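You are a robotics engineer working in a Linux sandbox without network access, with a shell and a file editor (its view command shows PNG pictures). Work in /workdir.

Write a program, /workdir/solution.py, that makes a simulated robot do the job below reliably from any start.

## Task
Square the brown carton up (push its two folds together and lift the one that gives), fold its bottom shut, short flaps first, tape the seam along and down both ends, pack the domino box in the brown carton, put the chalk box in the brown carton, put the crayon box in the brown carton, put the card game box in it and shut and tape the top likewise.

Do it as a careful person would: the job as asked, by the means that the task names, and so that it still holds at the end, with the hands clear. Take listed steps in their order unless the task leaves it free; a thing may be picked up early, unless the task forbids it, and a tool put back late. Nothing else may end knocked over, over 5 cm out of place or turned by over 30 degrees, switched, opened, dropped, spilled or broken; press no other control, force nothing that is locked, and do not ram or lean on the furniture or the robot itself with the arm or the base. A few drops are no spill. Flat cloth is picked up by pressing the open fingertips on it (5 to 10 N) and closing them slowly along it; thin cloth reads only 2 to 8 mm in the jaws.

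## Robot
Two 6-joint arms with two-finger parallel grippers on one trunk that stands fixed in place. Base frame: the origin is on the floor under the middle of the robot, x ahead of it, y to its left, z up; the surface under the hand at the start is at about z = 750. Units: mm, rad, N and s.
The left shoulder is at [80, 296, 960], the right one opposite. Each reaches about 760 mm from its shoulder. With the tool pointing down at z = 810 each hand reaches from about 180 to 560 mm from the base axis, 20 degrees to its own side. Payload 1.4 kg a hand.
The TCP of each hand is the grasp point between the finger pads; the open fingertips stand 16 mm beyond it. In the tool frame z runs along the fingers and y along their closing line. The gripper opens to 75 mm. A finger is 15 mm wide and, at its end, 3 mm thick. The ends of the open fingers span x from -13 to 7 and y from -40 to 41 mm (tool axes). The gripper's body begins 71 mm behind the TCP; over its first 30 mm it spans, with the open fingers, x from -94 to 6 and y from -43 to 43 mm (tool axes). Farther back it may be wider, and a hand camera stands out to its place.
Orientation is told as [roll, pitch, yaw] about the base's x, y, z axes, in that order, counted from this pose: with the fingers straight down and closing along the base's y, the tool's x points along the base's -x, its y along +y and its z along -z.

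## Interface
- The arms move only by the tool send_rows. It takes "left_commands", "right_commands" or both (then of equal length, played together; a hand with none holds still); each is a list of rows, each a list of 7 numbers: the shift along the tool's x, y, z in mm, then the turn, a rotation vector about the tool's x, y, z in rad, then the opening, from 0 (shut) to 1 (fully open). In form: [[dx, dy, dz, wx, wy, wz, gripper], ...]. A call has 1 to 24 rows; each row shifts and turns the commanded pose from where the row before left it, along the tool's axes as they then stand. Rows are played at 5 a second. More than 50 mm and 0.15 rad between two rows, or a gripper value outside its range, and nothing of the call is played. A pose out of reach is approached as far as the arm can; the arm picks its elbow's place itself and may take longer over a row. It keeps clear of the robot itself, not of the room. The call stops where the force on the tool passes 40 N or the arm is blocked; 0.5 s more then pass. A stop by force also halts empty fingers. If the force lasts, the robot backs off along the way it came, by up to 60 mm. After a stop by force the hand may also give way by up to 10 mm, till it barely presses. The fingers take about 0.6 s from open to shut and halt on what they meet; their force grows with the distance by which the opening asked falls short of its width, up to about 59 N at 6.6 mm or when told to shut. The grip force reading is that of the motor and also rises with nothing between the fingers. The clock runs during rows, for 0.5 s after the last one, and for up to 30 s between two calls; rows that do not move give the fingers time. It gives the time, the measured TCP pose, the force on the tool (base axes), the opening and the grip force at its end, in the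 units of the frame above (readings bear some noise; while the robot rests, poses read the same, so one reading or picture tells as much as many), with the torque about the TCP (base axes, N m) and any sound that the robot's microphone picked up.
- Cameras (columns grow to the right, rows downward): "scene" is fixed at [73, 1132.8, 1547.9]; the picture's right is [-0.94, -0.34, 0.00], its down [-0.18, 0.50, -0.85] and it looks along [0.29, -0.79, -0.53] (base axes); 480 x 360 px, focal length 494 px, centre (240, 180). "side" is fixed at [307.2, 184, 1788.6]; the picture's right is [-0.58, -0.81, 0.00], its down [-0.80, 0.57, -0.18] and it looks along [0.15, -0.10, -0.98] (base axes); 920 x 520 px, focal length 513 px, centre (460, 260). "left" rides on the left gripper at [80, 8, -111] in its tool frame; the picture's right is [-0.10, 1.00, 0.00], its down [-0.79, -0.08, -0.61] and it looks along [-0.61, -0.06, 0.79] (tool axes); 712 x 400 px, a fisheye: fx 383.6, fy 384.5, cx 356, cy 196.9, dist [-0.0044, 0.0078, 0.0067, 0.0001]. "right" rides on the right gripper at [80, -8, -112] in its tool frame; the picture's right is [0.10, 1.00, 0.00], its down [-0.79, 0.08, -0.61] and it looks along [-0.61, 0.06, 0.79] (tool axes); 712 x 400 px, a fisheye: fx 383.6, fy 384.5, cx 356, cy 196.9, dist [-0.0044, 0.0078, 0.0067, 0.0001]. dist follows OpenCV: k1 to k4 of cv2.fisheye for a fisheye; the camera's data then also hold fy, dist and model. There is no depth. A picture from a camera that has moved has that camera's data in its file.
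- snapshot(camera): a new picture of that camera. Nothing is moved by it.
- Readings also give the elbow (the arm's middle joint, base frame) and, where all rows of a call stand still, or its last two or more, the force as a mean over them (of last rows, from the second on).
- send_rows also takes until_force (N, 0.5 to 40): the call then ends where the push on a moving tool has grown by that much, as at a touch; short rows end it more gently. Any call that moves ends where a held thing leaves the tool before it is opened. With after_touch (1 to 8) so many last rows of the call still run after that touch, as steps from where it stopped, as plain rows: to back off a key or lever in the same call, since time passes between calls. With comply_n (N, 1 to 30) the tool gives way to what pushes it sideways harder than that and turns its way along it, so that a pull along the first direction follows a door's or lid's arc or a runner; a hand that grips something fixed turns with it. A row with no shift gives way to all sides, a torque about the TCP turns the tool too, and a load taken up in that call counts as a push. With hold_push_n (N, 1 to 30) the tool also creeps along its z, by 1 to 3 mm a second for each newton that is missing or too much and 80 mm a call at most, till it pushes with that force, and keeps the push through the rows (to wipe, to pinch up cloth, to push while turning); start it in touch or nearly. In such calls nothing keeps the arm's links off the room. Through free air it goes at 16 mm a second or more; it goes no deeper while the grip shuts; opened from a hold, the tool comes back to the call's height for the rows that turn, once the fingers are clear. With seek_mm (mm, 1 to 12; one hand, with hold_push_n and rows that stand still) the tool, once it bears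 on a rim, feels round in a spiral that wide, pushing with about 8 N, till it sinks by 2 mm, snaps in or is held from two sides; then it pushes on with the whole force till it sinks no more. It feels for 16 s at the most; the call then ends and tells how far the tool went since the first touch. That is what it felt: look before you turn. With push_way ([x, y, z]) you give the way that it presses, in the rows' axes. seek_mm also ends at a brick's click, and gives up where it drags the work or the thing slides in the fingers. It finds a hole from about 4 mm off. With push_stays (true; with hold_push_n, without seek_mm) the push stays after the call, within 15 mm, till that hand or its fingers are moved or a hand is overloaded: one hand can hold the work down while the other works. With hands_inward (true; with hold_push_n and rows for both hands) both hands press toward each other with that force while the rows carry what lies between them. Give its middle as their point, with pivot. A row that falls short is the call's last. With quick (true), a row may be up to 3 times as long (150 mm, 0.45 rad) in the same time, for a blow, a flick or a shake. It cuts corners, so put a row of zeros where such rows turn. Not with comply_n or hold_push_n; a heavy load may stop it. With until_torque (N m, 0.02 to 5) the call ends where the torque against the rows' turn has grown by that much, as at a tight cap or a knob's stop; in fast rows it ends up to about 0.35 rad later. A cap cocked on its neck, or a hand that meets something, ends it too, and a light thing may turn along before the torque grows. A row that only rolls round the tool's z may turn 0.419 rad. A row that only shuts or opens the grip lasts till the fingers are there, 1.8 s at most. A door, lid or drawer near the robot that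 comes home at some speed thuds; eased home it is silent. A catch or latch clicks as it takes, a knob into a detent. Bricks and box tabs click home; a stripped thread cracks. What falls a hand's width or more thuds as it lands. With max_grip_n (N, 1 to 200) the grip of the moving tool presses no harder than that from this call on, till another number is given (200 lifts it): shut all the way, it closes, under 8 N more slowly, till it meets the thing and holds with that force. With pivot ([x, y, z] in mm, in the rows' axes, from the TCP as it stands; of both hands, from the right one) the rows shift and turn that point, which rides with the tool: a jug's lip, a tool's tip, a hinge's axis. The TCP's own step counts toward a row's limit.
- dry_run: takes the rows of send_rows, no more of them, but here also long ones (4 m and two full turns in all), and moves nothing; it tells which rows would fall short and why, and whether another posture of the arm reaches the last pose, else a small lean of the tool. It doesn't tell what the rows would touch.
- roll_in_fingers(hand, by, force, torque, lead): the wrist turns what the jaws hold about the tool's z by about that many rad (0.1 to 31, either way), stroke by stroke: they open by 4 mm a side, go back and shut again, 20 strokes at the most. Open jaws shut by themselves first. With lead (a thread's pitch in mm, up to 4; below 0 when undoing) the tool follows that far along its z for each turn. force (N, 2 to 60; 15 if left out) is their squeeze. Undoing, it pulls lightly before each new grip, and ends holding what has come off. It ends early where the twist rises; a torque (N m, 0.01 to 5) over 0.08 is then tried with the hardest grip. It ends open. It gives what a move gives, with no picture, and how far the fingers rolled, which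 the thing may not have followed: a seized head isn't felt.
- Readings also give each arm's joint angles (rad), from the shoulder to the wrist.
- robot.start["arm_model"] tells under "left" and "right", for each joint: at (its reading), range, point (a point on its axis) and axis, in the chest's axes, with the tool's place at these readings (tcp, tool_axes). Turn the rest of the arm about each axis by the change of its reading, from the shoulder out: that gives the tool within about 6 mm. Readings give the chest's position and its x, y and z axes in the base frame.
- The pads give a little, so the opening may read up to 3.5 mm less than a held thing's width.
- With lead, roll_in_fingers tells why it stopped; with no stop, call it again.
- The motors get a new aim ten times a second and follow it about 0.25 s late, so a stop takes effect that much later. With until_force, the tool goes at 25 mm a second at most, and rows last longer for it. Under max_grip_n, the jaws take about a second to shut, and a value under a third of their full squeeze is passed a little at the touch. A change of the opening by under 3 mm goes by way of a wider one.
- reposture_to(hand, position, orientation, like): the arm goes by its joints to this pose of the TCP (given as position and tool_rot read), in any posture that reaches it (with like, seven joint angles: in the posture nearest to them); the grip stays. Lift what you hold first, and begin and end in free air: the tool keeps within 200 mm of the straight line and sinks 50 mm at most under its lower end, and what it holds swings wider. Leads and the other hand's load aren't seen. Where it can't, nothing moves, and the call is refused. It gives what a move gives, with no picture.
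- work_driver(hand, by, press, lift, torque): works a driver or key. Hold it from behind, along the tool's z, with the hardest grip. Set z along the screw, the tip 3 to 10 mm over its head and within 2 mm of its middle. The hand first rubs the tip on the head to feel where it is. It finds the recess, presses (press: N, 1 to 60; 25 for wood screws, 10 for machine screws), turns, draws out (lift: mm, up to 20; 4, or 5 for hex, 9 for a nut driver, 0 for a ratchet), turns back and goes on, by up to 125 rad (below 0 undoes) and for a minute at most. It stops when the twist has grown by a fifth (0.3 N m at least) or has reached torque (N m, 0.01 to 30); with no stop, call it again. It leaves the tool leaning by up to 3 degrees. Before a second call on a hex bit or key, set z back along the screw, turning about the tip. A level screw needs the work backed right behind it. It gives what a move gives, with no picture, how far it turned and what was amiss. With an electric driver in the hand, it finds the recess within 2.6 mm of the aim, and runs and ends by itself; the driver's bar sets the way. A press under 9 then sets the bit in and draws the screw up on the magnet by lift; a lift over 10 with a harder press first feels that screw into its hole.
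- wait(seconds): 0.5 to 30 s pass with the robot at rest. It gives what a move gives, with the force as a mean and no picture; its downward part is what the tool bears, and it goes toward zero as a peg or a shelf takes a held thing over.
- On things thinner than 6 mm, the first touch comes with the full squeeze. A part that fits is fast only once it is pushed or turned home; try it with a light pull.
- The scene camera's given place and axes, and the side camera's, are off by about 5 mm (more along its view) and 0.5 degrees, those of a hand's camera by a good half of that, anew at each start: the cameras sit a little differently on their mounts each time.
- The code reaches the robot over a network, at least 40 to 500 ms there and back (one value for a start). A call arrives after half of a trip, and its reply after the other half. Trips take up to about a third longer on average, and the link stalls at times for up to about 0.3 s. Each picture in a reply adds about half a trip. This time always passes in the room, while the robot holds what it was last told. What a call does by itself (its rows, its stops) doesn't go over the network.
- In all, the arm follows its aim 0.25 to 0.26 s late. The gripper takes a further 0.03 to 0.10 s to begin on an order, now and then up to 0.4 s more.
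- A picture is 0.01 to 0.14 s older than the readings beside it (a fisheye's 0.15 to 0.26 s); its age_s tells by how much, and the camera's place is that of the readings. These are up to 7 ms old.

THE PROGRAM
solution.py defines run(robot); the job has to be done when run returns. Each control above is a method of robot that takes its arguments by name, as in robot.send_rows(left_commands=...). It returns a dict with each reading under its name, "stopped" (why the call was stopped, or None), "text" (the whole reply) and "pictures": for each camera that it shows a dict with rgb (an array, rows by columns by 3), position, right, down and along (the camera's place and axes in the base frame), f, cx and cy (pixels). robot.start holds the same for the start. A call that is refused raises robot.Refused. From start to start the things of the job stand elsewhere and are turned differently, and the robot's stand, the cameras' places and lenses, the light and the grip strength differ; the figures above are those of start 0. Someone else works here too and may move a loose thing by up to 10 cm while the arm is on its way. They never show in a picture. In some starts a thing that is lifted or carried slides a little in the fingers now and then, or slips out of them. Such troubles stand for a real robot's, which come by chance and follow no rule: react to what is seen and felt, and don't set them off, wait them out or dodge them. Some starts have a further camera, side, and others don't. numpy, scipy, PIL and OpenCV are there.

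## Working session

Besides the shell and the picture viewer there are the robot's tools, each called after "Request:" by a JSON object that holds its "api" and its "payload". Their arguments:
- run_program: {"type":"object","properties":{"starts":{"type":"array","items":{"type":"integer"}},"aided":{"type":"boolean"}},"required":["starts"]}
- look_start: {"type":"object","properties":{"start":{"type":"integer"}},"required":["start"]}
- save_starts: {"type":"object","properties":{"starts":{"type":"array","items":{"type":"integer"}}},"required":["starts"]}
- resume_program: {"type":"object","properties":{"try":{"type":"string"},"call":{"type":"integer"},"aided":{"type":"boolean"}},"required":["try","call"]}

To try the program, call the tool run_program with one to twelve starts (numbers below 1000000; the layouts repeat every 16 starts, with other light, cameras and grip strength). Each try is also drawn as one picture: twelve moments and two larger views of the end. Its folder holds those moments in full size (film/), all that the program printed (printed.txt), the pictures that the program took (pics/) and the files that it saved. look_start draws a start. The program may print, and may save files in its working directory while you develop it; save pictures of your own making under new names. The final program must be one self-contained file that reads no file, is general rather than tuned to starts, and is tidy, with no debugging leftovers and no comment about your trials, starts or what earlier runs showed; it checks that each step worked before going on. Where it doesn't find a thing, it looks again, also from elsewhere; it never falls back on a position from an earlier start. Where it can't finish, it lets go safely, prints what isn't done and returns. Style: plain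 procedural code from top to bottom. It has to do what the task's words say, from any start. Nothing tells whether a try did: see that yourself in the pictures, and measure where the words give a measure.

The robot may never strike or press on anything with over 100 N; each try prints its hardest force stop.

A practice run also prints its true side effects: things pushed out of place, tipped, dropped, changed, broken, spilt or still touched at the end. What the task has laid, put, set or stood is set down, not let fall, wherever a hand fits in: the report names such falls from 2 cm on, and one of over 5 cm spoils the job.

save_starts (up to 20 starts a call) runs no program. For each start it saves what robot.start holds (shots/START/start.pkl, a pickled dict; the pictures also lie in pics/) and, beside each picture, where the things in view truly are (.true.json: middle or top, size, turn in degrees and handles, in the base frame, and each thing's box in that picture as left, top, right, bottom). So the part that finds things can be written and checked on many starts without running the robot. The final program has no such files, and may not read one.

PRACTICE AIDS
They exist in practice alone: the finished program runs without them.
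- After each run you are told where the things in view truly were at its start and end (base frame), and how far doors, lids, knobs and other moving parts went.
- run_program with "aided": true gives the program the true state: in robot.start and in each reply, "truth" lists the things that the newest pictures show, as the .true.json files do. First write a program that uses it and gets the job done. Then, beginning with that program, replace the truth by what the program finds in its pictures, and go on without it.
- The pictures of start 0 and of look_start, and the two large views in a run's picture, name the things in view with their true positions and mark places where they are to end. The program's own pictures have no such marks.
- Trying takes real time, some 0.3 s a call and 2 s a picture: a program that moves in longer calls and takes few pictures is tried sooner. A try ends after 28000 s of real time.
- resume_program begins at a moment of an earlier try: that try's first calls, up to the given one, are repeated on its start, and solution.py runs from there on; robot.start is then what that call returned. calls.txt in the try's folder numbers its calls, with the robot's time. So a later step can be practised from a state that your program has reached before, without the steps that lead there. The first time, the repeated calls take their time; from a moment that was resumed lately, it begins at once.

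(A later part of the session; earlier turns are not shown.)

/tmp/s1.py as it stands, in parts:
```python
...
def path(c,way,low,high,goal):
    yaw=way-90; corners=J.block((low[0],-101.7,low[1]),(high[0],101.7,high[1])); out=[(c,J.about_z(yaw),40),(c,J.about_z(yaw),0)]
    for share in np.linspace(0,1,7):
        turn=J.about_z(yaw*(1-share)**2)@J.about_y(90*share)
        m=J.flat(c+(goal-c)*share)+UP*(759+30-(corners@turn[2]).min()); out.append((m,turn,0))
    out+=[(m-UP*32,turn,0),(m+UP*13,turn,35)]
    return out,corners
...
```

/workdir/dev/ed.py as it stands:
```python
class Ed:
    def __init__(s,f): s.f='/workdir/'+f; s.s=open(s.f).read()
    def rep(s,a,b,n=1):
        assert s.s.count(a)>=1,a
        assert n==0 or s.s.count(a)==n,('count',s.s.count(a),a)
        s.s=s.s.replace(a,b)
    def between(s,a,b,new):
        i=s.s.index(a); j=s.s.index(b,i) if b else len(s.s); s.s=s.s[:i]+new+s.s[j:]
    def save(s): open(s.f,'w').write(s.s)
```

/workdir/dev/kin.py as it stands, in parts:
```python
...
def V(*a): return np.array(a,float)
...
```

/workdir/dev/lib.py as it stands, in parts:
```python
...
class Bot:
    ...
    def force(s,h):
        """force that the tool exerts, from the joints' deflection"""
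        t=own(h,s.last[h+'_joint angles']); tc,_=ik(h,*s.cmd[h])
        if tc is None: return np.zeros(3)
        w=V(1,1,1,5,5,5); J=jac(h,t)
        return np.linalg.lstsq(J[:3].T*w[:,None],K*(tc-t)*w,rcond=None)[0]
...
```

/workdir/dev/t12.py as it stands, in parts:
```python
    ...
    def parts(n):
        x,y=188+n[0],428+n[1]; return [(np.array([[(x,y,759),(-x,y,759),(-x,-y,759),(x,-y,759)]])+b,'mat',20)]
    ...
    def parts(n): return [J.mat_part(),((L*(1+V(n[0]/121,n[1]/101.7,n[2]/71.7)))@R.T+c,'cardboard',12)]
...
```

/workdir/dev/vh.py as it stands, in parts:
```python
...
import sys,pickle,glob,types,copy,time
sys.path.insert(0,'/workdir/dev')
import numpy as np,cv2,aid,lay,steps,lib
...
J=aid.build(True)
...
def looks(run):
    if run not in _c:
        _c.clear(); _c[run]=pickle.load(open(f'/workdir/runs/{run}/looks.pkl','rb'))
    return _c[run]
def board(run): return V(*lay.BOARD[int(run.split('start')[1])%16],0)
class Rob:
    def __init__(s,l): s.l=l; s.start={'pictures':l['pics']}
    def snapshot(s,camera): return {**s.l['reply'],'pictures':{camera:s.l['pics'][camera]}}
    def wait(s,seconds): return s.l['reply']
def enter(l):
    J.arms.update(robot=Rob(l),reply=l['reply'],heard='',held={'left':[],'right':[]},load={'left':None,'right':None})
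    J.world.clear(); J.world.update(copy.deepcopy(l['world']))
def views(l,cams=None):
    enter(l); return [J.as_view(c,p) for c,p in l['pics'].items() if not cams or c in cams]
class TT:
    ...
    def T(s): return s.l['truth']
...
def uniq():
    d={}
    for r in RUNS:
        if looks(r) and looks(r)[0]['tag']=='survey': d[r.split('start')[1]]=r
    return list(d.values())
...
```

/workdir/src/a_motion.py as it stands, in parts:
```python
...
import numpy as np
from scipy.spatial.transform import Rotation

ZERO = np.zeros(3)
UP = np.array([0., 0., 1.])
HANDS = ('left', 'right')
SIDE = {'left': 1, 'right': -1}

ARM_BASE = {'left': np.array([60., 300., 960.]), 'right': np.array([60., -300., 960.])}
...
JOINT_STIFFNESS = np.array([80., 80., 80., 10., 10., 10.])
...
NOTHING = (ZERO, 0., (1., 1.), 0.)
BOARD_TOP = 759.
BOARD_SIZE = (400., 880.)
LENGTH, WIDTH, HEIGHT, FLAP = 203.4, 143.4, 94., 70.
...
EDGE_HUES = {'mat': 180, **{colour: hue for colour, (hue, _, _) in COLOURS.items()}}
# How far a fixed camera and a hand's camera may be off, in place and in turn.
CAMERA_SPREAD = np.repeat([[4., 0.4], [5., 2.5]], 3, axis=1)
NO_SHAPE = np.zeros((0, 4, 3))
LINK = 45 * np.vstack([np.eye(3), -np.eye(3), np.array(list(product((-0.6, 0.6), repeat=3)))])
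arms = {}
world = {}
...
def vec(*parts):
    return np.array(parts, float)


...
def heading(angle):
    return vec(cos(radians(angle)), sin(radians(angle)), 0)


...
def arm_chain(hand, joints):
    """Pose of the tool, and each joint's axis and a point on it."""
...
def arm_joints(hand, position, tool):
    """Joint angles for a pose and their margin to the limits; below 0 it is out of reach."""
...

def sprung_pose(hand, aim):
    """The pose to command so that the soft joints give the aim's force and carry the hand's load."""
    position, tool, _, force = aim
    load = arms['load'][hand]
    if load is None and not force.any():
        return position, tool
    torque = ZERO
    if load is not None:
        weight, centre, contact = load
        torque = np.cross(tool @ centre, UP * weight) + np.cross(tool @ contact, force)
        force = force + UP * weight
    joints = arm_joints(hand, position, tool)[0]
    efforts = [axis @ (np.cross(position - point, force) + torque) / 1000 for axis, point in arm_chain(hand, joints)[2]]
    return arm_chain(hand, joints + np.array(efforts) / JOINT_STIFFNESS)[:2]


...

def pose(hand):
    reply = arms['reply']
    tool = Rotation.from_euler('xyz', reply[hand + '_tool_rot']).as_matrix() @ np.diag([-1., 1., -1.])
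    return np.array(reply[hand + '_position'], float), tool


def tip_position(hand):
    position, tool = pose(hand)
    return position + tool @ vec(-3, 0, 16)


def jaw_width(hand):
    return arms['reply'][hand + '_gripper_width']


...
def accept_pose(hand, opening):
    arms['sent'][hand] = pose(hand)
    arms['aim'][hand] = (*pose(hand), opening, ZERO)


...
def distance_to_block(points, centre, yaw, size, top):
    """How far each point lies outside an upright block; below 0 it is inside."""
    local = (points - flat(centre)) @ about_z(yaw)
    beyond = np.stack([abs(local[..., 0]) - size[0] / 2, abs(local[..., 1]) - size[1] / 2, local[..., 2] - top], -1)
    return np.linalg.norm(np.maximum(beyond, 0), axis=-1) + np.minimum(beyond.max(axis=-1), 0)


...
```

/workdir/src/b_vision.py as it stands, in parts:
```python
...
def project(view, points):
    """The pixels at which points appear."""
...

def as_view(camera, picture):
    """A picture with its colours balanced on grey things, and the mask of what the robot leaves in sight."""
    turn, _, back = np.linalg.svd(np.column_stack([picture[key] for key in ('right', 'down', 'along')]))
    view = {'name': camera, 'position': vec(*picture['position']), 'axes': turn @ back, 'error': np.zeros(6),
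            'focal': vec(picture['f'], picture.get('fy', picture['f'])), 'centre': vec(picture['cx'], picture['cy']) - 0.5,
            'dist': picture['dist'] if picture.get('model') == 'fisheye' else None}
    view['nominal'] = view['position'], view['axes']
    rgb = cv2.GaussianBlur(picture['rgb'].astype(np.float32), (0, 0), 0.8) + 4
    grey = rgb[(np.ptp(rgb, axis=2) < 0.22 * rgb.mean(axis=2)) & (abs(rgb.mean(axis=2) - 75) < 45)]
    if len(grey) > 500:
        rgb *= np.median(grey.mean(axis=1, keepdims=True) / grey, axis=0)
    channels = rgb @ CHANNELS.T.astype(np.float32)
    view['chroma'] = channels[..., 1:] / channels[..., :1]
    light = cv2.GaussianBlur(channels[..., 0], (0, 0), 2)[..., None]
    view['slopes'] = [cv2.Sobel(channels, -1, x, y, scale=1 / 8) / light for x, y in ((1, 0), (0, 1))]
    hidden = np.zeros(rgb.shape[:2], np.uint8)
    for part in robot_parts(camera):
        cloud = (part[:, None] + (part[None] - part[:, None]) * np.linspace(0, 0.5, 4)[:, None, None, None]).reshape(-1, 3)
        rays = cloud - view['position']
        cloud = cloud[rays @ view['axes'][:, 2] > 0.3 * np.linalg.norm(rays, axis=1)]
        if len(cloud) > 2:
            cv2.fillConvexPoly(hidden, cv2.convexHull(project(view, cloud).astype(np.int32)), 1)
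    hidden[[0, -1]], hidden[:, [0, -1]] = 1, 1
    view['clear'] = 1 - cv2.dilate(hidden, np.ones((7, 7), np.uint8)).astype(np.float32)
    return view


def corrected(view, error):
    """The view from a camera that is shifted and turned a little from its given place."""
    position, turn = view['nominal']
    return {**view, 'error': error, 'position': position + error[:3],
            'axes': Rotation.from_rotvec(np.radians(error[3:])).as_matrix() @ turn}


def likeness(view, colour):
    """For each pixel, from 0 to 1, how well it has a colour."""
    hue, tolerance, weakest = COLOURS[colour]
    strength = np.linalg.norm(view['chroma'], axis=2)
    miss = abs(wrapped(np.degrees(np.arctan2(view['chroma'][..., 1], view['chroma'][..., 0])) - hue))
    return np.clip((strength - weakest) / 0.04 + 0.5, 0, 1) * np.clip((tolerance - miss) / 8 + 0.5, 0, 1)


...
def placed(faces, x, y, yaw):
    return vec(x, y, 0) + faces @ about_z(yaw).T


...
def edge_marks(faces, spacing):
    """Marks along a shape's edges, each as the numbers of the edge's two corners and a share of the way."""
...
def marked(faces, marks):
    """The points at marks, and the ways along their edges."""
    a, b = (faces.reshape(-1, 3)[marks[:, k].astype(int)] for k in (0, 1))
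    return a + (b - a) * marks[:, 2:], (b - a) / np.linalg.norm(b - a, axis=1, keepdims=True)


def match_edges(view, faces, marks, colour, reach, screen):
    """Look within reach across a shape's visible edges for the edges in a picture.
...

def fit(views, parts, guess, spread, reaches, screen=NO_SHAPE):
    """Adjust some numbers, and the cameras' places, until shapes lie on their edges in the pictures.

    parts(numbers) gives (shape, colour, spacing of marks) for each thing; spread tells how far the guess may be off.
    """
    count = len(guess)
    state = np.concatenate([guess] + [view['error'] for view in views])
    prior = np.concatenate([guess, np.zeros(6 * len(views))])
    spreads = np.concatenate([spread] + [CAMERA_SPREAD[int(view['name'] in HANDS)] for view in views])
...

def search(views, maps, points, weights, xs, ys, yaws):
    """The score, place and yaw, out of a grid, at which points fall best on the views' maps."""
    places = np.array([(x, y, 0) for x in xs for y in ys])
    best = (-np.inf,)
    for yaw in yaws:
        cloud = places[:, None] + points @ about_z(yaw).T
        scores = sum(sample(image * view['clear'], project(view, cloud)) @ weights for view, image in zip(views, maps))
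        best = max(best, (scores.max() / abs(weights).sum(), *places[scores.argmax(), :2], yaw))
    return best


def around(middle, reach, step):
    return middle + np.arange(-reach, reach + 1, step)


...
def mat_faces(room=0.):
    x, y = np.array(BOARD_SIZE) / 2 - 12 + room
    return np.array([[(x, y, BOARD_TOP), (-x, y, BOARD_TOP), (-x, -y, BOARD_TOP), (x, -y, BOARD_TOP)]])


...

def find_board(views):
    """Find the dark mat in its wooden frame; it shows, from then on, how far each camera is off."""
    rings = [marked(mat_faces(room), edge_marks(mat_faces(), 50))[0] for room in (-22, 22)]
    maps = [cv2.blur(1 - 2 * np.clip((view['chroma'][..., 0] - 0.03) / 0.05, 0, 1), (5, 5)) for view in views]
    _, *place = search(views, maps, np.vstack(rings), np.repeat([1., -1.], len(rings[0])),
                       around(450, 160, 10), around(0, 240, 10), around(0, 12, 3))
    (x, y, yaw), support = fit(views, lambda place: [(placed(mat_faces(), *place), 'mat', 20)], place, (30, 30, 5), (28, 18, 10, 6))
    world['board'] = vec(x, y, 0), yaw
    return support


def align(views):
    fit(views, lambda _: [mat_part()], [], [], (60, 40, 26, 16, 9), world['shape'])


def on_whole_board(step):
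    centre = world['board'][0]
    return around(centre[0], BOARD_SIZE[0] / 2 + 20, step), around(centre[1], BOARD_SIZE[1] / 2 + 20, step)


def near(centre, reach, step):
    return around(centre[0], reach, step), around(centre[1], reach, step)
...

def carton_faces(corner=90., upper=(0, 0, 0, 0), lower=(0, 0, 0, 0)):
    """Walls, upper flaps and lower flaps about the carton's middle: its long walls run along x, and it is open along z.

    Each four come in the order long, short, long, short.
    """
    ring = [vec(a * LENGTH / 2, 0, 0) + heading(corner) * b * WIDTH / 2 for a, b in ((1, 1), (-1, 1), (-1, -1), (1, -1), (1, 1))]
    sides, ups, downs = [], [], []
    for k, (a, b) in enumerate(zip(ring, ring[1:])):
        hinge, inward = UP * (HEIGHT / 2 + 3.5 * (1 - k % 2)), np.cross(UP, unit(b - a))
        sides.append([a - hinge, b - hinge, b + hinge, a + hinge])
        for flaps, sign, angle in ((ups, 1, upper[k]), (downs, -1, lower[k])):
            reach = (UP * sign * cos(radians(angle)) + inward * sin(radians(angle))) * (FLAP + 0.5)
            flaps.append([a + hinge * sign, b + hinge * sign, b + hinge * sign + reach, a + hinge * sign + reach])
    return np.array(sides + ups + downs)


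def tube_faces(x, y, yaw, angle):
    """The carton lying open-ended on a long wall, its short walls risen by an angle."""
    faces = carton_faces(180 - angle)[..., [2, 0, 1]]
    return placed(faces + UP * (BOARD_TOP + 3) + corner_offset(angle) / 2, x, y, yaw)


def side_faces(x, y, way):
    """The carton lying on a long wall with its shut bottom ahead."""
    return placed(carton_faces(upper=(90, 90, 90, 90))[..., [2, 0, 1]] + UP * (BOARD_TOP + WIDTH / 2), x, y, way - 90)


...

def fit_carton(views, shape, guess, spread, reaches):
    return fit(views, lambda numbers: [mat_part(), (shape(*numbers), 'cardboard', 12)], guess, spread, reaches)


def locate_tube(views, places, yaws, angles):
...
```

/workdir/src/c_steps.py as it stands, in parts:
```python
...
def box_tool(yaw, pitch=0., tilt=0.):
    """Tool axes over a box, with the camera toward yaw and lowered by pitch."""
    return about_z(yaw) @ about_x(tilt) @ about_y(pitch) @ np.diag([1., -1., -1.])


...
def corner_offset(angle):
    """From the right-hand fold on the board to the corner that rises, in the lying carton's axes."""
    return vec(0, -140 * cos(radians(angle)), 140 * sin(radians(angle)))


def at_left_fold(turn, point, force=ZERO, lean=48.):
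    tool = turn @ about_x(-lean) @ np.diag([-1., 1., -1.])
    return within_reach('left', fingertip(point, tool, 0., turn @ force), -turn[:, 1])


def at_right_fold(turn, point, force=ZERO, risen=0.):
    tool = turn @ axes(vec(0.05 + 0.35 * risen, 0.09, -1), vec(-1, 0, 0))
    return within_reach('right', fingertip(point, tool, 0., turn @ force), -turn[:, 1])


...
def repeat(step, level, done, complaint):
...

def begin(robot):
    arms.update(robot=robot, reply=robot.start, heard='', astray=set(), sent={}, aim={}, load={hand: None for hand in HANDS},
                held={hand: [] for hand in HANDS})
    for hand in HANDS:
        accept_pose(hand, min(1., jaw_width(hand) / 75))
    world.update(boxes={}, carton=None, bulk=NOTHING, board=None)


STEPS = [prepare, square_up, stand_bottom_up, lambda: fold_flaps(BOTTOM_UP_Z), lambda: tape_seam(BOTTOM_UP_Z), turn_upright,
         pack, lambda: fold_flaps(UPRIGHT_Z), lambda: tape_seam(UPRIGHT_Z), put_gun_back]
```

```bash
cd /workdir; rm -rf src_v3; cp -r src src_v3; python - <<'E'
import sys; sys.path.insert(0,'/workdir/dev')
from ed import Ed
e=Ed('src/a_motion.py')
e.between("# How far a fixed camera","NO_SHAPE",'''# How far a camera may be off: in its mount (place, turn) and its arm's joints, and from one picture to the next.
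FIXED_FAULTS, HAND_FAULTS = np.repeat([3.5, 0.35, 0, 0], 3), np.repeat([2., 0.2, 1.2, 2.], 3)
FIXED_JITTER, HAND_JITTER = np.repeat([1., 0.08], 3), np.repeat([2., 0.4], 3)
''')
e.rep('''    position, tool, _, force = aim
    load = arms['load'][hand]
    if load is None and not force.any():
        return position, tool
    torque = ZERO
''','''    position, tool, _, force = aim
    load, torque = arms['load'][hand], ZERO
''')
e.rep("return arm_chain(hand, joints + np.array(efforts) / JOINT_STIFFNESS)[:2]","return arm_chain(hand, joints + np.array(efforts) / JOINT_STIFFNESS - joint_offsets(hand))[:2]")
e.rep('''def sprung_pose(hand, aim):
    """The pose to command so that the soft joints give the aim's force and carry the hand's load."""''','''def joint_offsets(hand):
    """By how much the joints truly stand beyond their readings."""
    return np.radians(world['faults'][hand][6:])


def sprung_pose(hand, aim):
    """The pose to command so that the soft joints reach the aim, give its force and carry the hand's load."""''')
e.rep('''def pose(hand):
    reply''','''def read_pose(hand):
    reply''')
e.rep('''def tip_position''','''def pose(hand):
    return arm_chain(hand, arm_joints(hand, *read_pose(hand))[0] + joint_offsets(hand))[:2]


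def tip_position''')
e.rep("arms['sent'][hand] = pose(hand)","arms['sent'][hand] = read_pose(hand)")
e.rep("from scipy.spatial","from scipy.linalg import block_diag\nfrom scipy.spatial")
e.rep("HANDS = ('left', 'right')\n","HANDS = ('left', 'right')\nCAMERAS = HANDS + ('scene', 'side')\n")
e.save()
e=Ed('src/c_steps.py')
e.between("def begin(robot):","STEPS =",'''def begin(robot):
    world.update(boxes={}, carton=None, bulk=NOTHING, shape=NO_SHAPE, board=None, faults={camera: np.zeros(12) for camera in CAMERAS})
    arms.update(robot=robot, reply=robot.start, heard='', astray=set(), sent={}, aim={}, load={hand: None for hand in HANDS},
                held={hand: [] for hand in HANDS})
    for hand in HANDS:
        accept_pose(hand, min(1., jaw_width(hand) / 75))


''')
e.save()
e=Ed('src/b_vision.py')
e.between("def as_view","    rgb = cv2.Gauss",'''def camera_place(camera, picture):
    """A camera's true position and axes, and how these would change with each of its faults."""
    turn, _, back = np.linalg.svd(np.column_stack([picture[key] for key in ('right', 'down', 'along')]))
    position, turn, joints = vec(*picture['position']), turn @ back, np.zeros((6, 6))
    if camera in HANDS:
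        (read, read_tool), (true, tool) = read_pose(camera), pose(camera)
        position, turn = true + tool @ read_tool.T @ (position - read), tool @ read_tool.T @ turn
        hinges = arm_chain(camera, arm_joints(camera, true, tool)[0])[2]
        joints = np.array([[*np.radians(np.cross(axis, position - point)), *axis] for axis, point in hinges]).T
    mount = block_diag(turn, turn)
    return shifted_camera(position, turn, mount @ world['faults'][camera][:6]), np.hstack([mount, joints])


def shifted_camera(position, turn, error):
    return position + error[:3], Rotation.from_rotvec(np.radians(error[3:])).as_matrix() @ turn


def corrected(view, error):
    """The view from a camera that is shifted and turned a little from its expected place."""
    position, turn = shifted_camera(*view['expected'], error)
    return {**view, 'error': error, 'position': position, 'axes': turn}


def as_view(camera, picture):
    """A picture with its colours balanced on grey things, and the mask of what the robot leaves in sight."""
    expected, sway = camera_place(camera, picture)
    view = corrected({'name': camera, 'expected': expected, 'sway': sway, 'focal': vec(picture['f'], picture.get('fy', picture['f'])),
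                      'centre': vec(picture['cx'], picture['cy']) - 0.5, 'dist': picture.get('dist')}, np.zeros(6))
''')
i=e.s.rindex("def corrected(view, error):"); j=e.s.index("def likeness"); e.s=e.s[:i]+e.s[j:]
e.between("def fit(views","def search",'''def fit(views, parts, guess, spread, reaches, screen=NO_SHAPE, faults=None):
    """Adjust some numbers, and the cameras' places, until shapes lie on their edges in the pictures.

    parts(numbers) gives (shape, colour, spacing of marks) for each thing, and spread tells how far the guess may be off.
    Each column of faults is a further way in which the cameras may be off together.
    Gives the numbers, the share of the last thing's edges that were found, and the amount of each fault.
    """
    count = len(guess)
    prior = np.concatenate([guess, np.zeros(6 * len(views))])
    state = np.concatenate([guess] + [view['error'] for view in views])
    freedom = np.diag(np.concatenate([spread] + [HAND_JITTER if view['name'] in HANDS else FIXED_JITTER for view in views]))
    if faults is not None:
        freedom = np.hstack([freedom, np.pad(faults, ((count, 0), (0, 0)))])
    marks = [edge_marks(faces, spacing) for faces, _, spacing in parts(guess)]

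    def misses(things, camera, matches):
        return np.concatenate([((project(camera, marked(faces, found[0])[0]) - found[1]) * found[2]).sum(axis=1)
                               for (faces, _, _), found in zip(things, matches)])

    for reach in reaches:
        things, nudged = parts(state[:count]), [parts(state[:count] + nudge) for nudge in np.eye(count) * 0.01]
        solid = np.vstack([faces for faces, _, _ in things] + [screen])
        miss, clearness, last, by_numbers, by_camera = [], [], [], [], []
        for view in views:
            matches = [match_edges(view, faces, spots, colour, reach, solid) for (faces, colour, _), spots in zip(things, marks)]
            miss.append(misses(things, view, matches))
            clearness += [found[3] for found in matches]
            last += [np.full(len(found[3]), found is matches[-1]) for found in matches]
            by_numbers.append(np.reshape([misses(other, view, matches) - miss[-1] for other in nudged], (count, len(miss[-1]))).T)
            by_camera.append(np.transpose([misses(things, corrected(view, view['error'] + nudge), matches) - miss[-1]
                                           for nudge in np.eye(6) * 0.01]))
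        slopes = np.hstack([np.vstack(by_numbers), block_diag(*by_camera)]) / 0.01
        miss, clearness, last = np.concatenate(miss), np.concatenate(clearness), np.concatenate(last)
        at_prior, pulls = miss - slopes @ (state - prior), slopes @ freedom
        for width in np.linspace(0.6, 0.2, 6) * max(reach, 6):
            weighted = pulls.T * clearness / (1 + (miss / width) ** 2) ** 2 / 16
            amounts = -np.linalg.solve(weighted @ pulls + np.eye(len(weighted)), weighted @ at_prior)
            miss = at_prior + pulls @ amounts
        state = prior + freedom @ amounts
        views[:] = [corrected(view, error) for view, error in zip(views, state[count:].reshape(-1, 6))]
    return state[:count], (last & (clearness > 0.3) & (abs(miss) < 2.5)).sum() / (last.sum() + 10), amounts[len(state):]


''')
e.rep("x, y = np.array(BOARD_SIZE) / 2 - 12 + room","x, y = np.array(BOARD_SIZE) / 2 - 13.5 + room")
e.between("def find_board","def align",'''def find_board(views):
    """Find the dark mat in its wooden frame, and from its edges in all the views the faults of cameras and joints."""
    rings = [marked(mat_faces(room), edge_marks(mat_faces(), 50))[0] for room in (-22, 22)]
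    maps = [cv2.blur(1 - 2 * np.clip((view['chroma'][..., 0] - 0.03) / 0.05, 0, 1), (5, 5)) for view in views]
    _, *place = search(views, maps, np.vstack(rings), np.repeat([1., -1.], len(rings[0])),
                       around(450, 160, 10), around(0, 240, 10), around(0, 12, 3))
    spreads = {camera: HAND_FAULTS if camera in HANDS else FIXED_FAULTS for camera in CAMERAS}
    faults = np.vstack([np.hstack([view['sway'] * spreads[camera] * (camera == view['name']) for camera in CAMERAS]) for view in views])
    (x, y, yaw), support, amounts = fit(views, lambda place: [(placed(mat_faces(), *place), 'mat', 16)], place, (30, 30, 5),
                                        (60, 45, 30, 20, 12, 8, 5, 4), faults=faults)
    if support < 0.45:
        return False
    world['board'] = vec(x, y, 0), yaw
    for camera, amount in zip(CAMERAS, amounts.reshape(-1, 12)):
        world['faults'][camera] = world['faults'][camera] + amount * spreads[camera]
    views[:] = [corrected({**view, 'expected': (view['position'], view['axes'])}, np.zeros(6)) for view in views]
    world['debug'] = support
    return True


''')
e.rep("[], [], (60, 40, 26, 16, 9), world['shape'])","[], [], (16, 9), world['shape'])")
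e.rep("    (x, y, yaw), support = fit(","    (x, y, yaw), support, _ = fit(",2)
e.rep("guess, spread, reaches)\n\n\ndef locate_tube","guess, spread, reaches)[:2]\n\n\ndef locate_tube")
e.rep('''def carton_faces(corner=90., upper=(0, 0, 0, 0), lower=(0, 0, 0, 0)):''','''def carton_faces(corner=90., upper=(0, 0, 0, 0), thickness=2.):''')
e.between("    ring = [vec(a * LENGTH / 2","    sides, ups",'''    ring = [vec(a * LENGTH / 2, b * thickness, 0) + heading(corner) * b * 70 for a, b in ((1, 1), (-1, 1), (-1, -1), (1, -1), (1, 1))]
''')
e.rep("(downs, -1, lower[k])","(downs, -1, 0)")
e.rep("* (FLAP + 0.5)","* (FLAP + 1.5)")
e.between("    faces = carton_faces(180 - angle)","\n\ndef side_faces",'''    faces = carton_faces(180 - angle, thickness=3.5)[..., [2, 0, 1]]
    return placed(faces + UP * (BOARD_TOP + 3.5) + corner_offset(angle) / 2, x, y, yaw)
''')
e.save()
e=Ed('dev/vh.py')
e.rep("J.world.clear(); J.world.update(copy.deepcopy(l['world']))","J.world.clear(); J.world.update(copy.deepcopy(l['world'])); J.world['faults']=copy.deepcopy(FAULTS[0])")
e.rep("class Rob:","FAULTS=[{c:np.zeros(12) for c in J.CAMERAS}]\nclass Rob:")
e.s+='''
def start_look(run):
    st=pickle.load(open(f"/workdir/shots/{run.split('start')[1]}/start.pkl",'rb')); return dict(pics=st['pictures'],reply=st,world={})
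_cal={}
def calibrate(run,cams=None,extra=1):
    """start pictures, survey and the first watch look"""
    FAULTS[0]={c:np.zeros(12) for c in J.CAMERAS}
    if (run,str(cams)) not in _cal:
        L=looks(run); ls=[start_look(run),L[0]]+[l for l in L if l['tag']=='tube' and l['reply']['left_position'][2]>930 and l['reply']['left_gripper_width']>70][:extra]
        vs=sum((views(l,cams) for l in ls),[]); J.world['board']=None; ok=J.find_board(vs); _cal[run,str(cams)]=J.world['faults'],J.world['board'],J.world.get('debug'),len(ls)
    FAULTS[0]=_cal[run,str(cams)][0]; return _cal[run,str(cams)]
def setup(run,l,cams=None):
    b=calibrate(run)[1]; vs=views(l,cams); J.world.update(shape=J.NO_SHAPE,board=b); return vs
'''
e.save()
E
cat > dev/t2.py <<'E'
from vh import *
E=[]
for run in uniq():
    t=time.time(); F,b,s,n=calibrate(run,sys.argv[1:] or None); E.append([*(b[0]-board(run))[:2],b[1]]); tips=[]
    J.world['faults']=F
    for h in J.HANDS:
        q=J.arm_joints(h,V(400,J.SIDE[h]*80,830),J.box_tool(180))[0]; tips.append(J.arm_chain(h,q+J.joint_offsets(h))[0]-J.arm_chain(h,q)[0])
    print(run,n,np.array(E[-1]),f'{s:.2f} {time.time()-t:.1f}s',F['left'][6:],F['right'][6:],*tips)
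print(np.mean(E,0),np.std(E,0))
E
python dev/t2.py; python dev/t2.py left right scene | tail -1
```

```text
049_start14 3 [-5.8  1.4  0.1] 0.86 2.2s [-0.5 -0.5 -0.5 -1.3 -0.7 -0.6] [ 0.6  1.   0.3  0.3  0.6 -3.4] [ 6.9 -6.7  3.9] [-5.8 -3.5 -7.4]
041_start9 3 [ 0.7 -2.6  0.2] 0.81 2.0s [ 0.5  0.1  0.2  1.5  0.5 -3.6] [-0.2  0.3  0.2 -0.   0.9 -0.9] [-5.6  2.8 -0.2] [ 0.9 -4.8 -2.6]
041_start0 3 [-3.4  0.7 -0.1] 0.93 2.0s [ 0.2  1.1  0.3  0.1 -1.3 -1.2] [-0.4 -0.2  0.2  1.2 -0.2  2.1] [-1.5  5.7 -9. ] [-3.8 -2.9  1.8]
040_start3 2 [ 1.3  0.9 -0.1] 0.89 1.2s [-0.4 -0.8 -0.3 -1.  -0.8  0.8] [ 1.1  0.3  0.1 -2.   1.9 -0.7] [ 6.2 -3.8  5.4] [ 5.   5.1 -4.2]
040_start5 3 [-2.4 -4.  -0.3] 0.83 2.0s [ 0.   0.1  0.4  1.3  1.3 -1.3] [-0.3 -0.5 -0.3  0.7  0.3 -3.4] [-8.4 -0.2 -0.5] [ 1.7 -5.   4.7]
041_start7 3 [0.8 2.4 0.1] 0.81 2.2s [-0.3 -1.1 -0.5 -1.2  0.9  0.3] [-0.5 -0.6 -0.1 -0.9 -1.6  1.1] [ 6.3 -9.1  8.9] [4.7 4.8 4.8]
049_start11 3 [-2.7 -0.8 -0. ] 0.89 2.0s [0.7 1.2 0.2 1.  1.7 0.4] [-1.3  0.7  0.3  1.7 -1.3  0.1] [-6.6  4.2 -7.2] [-6.4 -9.2 -3.9]
049_start15 2 [-2.7  0.4 -0.2] 0.87 1.2s [-0.6 -0.1 -0.1 -0.1 -2.   1.6] [-0.1  0.7  0.7  0.6 -1.   0.5] [ 1.7  2.3 -0. ] [-7.8 -1.6 -5.9]
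049_start16 3 [-6.6  2.4  0.2] 0.90 2.0s [-0.   0.5  0.4  1.  -1.  -1.7] [-0.4  0.   0.4  1.  -0.5  2.2] [-5.2  4.9 -4.6] [-4.5 -2.4 -0.4]
049_start23 3 [ 0.1 -1.4 -0.2] 0.83 1.9s [-0.4 -1.  -0.5 -1.4  0.8  0.3] [-0.2 -0.5  0.1 -1.1 -1.5  1.6] [  6.7 -10.    8.5] [3.  6.1 3.1]
049_start25 3 [-1.9 -5.6 -0. ] 0.78 2.0s [-0.  -0.   0.4  2.1  0.4 -3.6] [ 0.2  0.2 -0.  -0.1  0.7 -0.4] [-10.1   1.5   0.5] [ 0.7 -0.9 -1.3]
[-2.  -0.6 -0. ] [2.5 2.5 0.1]
[-2.4 -1.4 -0.1] [3.3 3.4 0.2]
```

```bash
cd /workdir; grep -h "open_tube" runs/049_start23/trace.txt | head -8 | cut -c1-150; cat > dev/t13.py <<'E'
from vh import *
import re
for run in uniq():
    try: T=[l for l in open(f'/workdir/runs/{run}/trace.txt') if ' open_tube' in l]
    except Exception: continue
    k=[i for i,l in enumerate(T) if 'raise_corner' in l]
    if not k: continue
    l=T[k[0]-1] if 0 else [x for x in open(f'/workdir/runs/{run}/trace.txt') if 'open_tube' in x][[i for i,x in enumerate([x for x in open(f'/workdir/runs/{run}/trace.txt') if 'open_tube' in x]) if 'raise_corner' in x][0]-1]
    z=[float(m.split()[2]) for m in re.findall(r'[lr]\[([^F]*)F',l)]
    F=calibrate(run)[0]; J.world['faults']=F; out=[]
    try: D=pickle.load(open(f'/tmp/cal_{run}.pkl','rb'))
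    except Exception: D=None
    for h,aim in(('left',J.at_left_fold(np.eye(3),V(390,150,761))),('right',J.at_right_fold(np.eye(3),V(390,-190,761)))):
        q=J.arm_joints(h,*aim[:2])[0]; tip=lambda q:(lambda p,R:p+R[:,2]*16)(*J.arm_chain(h,q)[:2]); out.append((tip(q+J.joint_offsets(h))-tip(q))[2])
    print(run,'true-read z from touch',-np.array(z),'calibration',np.array(out))
E
python dev/t13.py
```

```text
49 t79 open_tube:303<square_up:400 l[-0 1 -0 F -1 -2 -0 w15] r[0 0 -3 F 1 0 1 w15] | C 382 -75 766 top 1.00 0.00 0.00 az 90 th 2 b 0 ? 0 0 t 0 ? 0 0 
53 t82 open_tube:310<square_up:400 l[-1 -0 0 F 0 0 2 w0] r[2 1 3 F 0 1 -0 w0] | C 382 -75 765 top 1.00 0.00 0.00 az 90 th 2 b 0 -0 0 0 t 0 ? 0 0 
54 t84 open_tube:312<square_up:400 l[-1 0 3 F -1 -0 0 w0] r[1 1 3 F -0 -1 2 w0] | C 382 -75 765 top 1.00 0.00 0.00 az 90 th 2 b 0 -0 0 0 t 0 ? 0 0 
55 t86 open_tube:313<square_up:400 l[-2 2 -3 F 0 4 3 w0] r[2 2 -1 F -1 -4 4 w0] | C 382 -71 765 top 1.00 0.00 0.00 az 90 th 2 b 0 -0 0 0 t 0 ? 0 0 
56 t88 raise_corner:326<open_tube:329 l[-2 -1 -3 F -0 12 1 w0] r[3 2 -1 F -0 -12 0 w0] | C 383 -71 765 top 1.00 0.01 0.00 az 90 th 2 b 0 -0 0 0 t 0 ? 
57 t93 raise_corner:326<open_tube:330 l[-3 0 -4 F -1 8 1 w0] r[6 1 2 F -1 -8 5 w0] | C 382 -52 811 top 1.00 0.02 0.00 az 91 th 44 b 0 -0 0 0 t 0 ? 0 0
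58 t96 raise_corner:326<open_tube:340 l[-2 -0 -4 F -0 2 -1 w0] r[-2 5 -5 F -1 -2 1 w0] | C 378 12 833 top 1.00 -0.02 0.01 az 89 th 103 b 0 -0 0 0 t 0 
59 t100 open_tube:342<square_up:400 l[-1 1 -4 F -1 0 1 w0] r[3 -0 2 F -0 1 0 w0] | C 379 -52 813 top 1.00 -0.01 0.00 az 89 th 46 b 0 -0 0 ? t 0 ? 0 ? 
```

```bash
cd /workdir; sed -i "s/if ' open_tube' in l\]/if 'open_tube' in l]/" dev/t13.py; python dev/t13.py
```

```text
049_start14 true-read z from touch [-1.  1.] calibration [ 1.7 -6.6]
041_start9 true-read z from touch [4. 1.] calibration [ 3.2 -2.3]
041_start0 true-read z from touch [-1.  1.] calibration [-9.   1.5]
040_start3 true-read z from touch [-2.  1.] calibration [ 2.1 -3.5]
040_start5 true-read z from touch [3. 0.] calibration [3.4 3.6]
041_start7 true-read z from touch [-1.  1.] calibration [8.5 4.4]
049_start11 true-read z from touch [5. 1.] calibration [-2.3 -3.3]
049_start16 true-read z from touch [-1.  0.] calibration [-4.6 -0.2]
049_start23 true-read z from touch [3. 1.] calibration [8.  3.1]
049_start25 true-read z from touch [4. 1.] calibration [ 3.7 -1.2]
```

```bash
cd /workdir; cat > dev/t14.py <<'E'
from vh import *
J.world['faults']=FAULTS[0]
for q in [(-.3,0,1.6,1.45,0,0),(-.15,-.15,1.95,1.5,0,0),(-.1,-.05,1.9,1.5,0,.6),(-.35,.5,1.5,1.3,0,0),(-.35,.45,1.55,1.3,.3,-.8),(-.6,-.15,1.62,1.47,0,0),(-.1,.3,1.3,1.5,-.25,.9),(-.1,.3,1.3,1.53,0,0)]:
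    p,R,_=J.arm_chain('left',V(*q)); C=p+R@V(80,8,-111); al=R@V(-.61,-.06,.79); dn=R@V(-.79,-.08,-.61); top=al*cos(.5)-dn*sin(.5)
    P=p+J.HAND_OUTLINE@R.T; g=lambda d:(C+d*(759-C[2])/d[2])[:2]
    print(q,'tcp',p.round(),'cam',C.round(),'sees from',g(top).round(),'mid',g(al).round(),'beam',J.distance_to_block(P,*J.BEAM).min().round(),'y',P[:,1].min().round(),P[:,1].max().round(),'zmin',P[:,2].min().round())
E
python dev/t14.py
```

```text
(-0.3, 0, 1.6, 1.45, 0, 0) tcp [ 294.  228. 1034.] cam [ 210.  262. 1137.] sees from [301. 228.] mid [537. 128.] beam 181.0 y 161.0 274.0 zmin 1018.0
(-0.15, -0.15, 1.95, 1.5, 0, 0) tcp [210. 277. 993.] cam [ 150.  294. 1116.] sees from [149. 289.] mid [339. 241.] beam 101.0 y 219.0 319.0 zmin 978.0
(-0.1, -0.05, 1.9, 1.5, 0, 0.6) tcp [235. 307. 986.] cam [ 203.  363. 1108.] sees from [170. 330.] mid [306. 194.] beam 102.0 y 212.0 379.0 zmin 966.0
(-0.35, 0.5, 1.5, 1.3, 0, 0) tcp [354. 193. 914.] cam [ 299.  221. 1036.] sees from [297. 218.] mid [434. 152.] beam 178.0 y 115.0 233.0 zmin 898.0
(-0.35, 0.45, 1.55, 1.3, 0.3, -0.8) tcp [331. 117. 934.] cam [ 286.  115. 1064.] sees from [255.  63.] mid [402. 123.] beam 151.0 y 78.0 217.0 zmin 916.0
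(-0.6, -0.15, 1.62, 1.47, 0, 0) tcp [ 244.  174. 1061.] cam [ 166.  237. 1154.] sees from [285. 149.] mid [523. -51.] beam 173.0 y 94.0 255.0 zmin 1045.0
(-0.1, 0.3, 1.3, 1.5, -0.25, 0.9) tcp [ 393.  342. 1037.] cam [ 348.  384. 1160.] sees from [404. 426.] mid [502. 230.] beam 239.0 y 218.0 404.0 zmin 1015.0
(-0.1, 0.3, 1.3, 1.53, 0, 0) tcp [ 362.  270. 1024.] cam [ 282.  286. 1134.] sees from [345. 274.] mid [574. 228.] beam 233.0 y 218.0 313.0 zmin 1008.0
```

```bash
cd /workdir; ls; ls src dev; wc -l src/*.py; cat solution.py
```

```text
dev
pics
runs
shots
solution.py
src
src_v1
src_v2
src_v3
start0
v
dev:
__pycache__
aid.py
arm2.py
cam.py
col.py
crop.py
e1.py
e2.py
e3.py
ed.py
fake.py
fake2.py
fk.sh
hand.py
kin.py
last.sh
lay.py
lib.py
lk.py
mont.py
p.sh
s1.py
s10.py
s11.py
s12.py
s13.py
s2.py
s3.py
s4.py
s5.py
s6.py
s7.py
s8.py
s9.py
steps.py
t1.py
t10.py
t11.py
t12.py
t13.py
t14.py
t2.py
t3.py
t4.py
t5.py
t6.py
t7.py
t8.py
t9.py
tr.sh
vh.py

src:
a_motion.py
b_vision.py
c_steps.py
  441 src/a_motion.py
  426 src/b_vision.py
  837 src/c_steps.py
 1704 total
import sys; sys.path.insert(0,'/workdir/dev')
import aid
run=aid.make()
```

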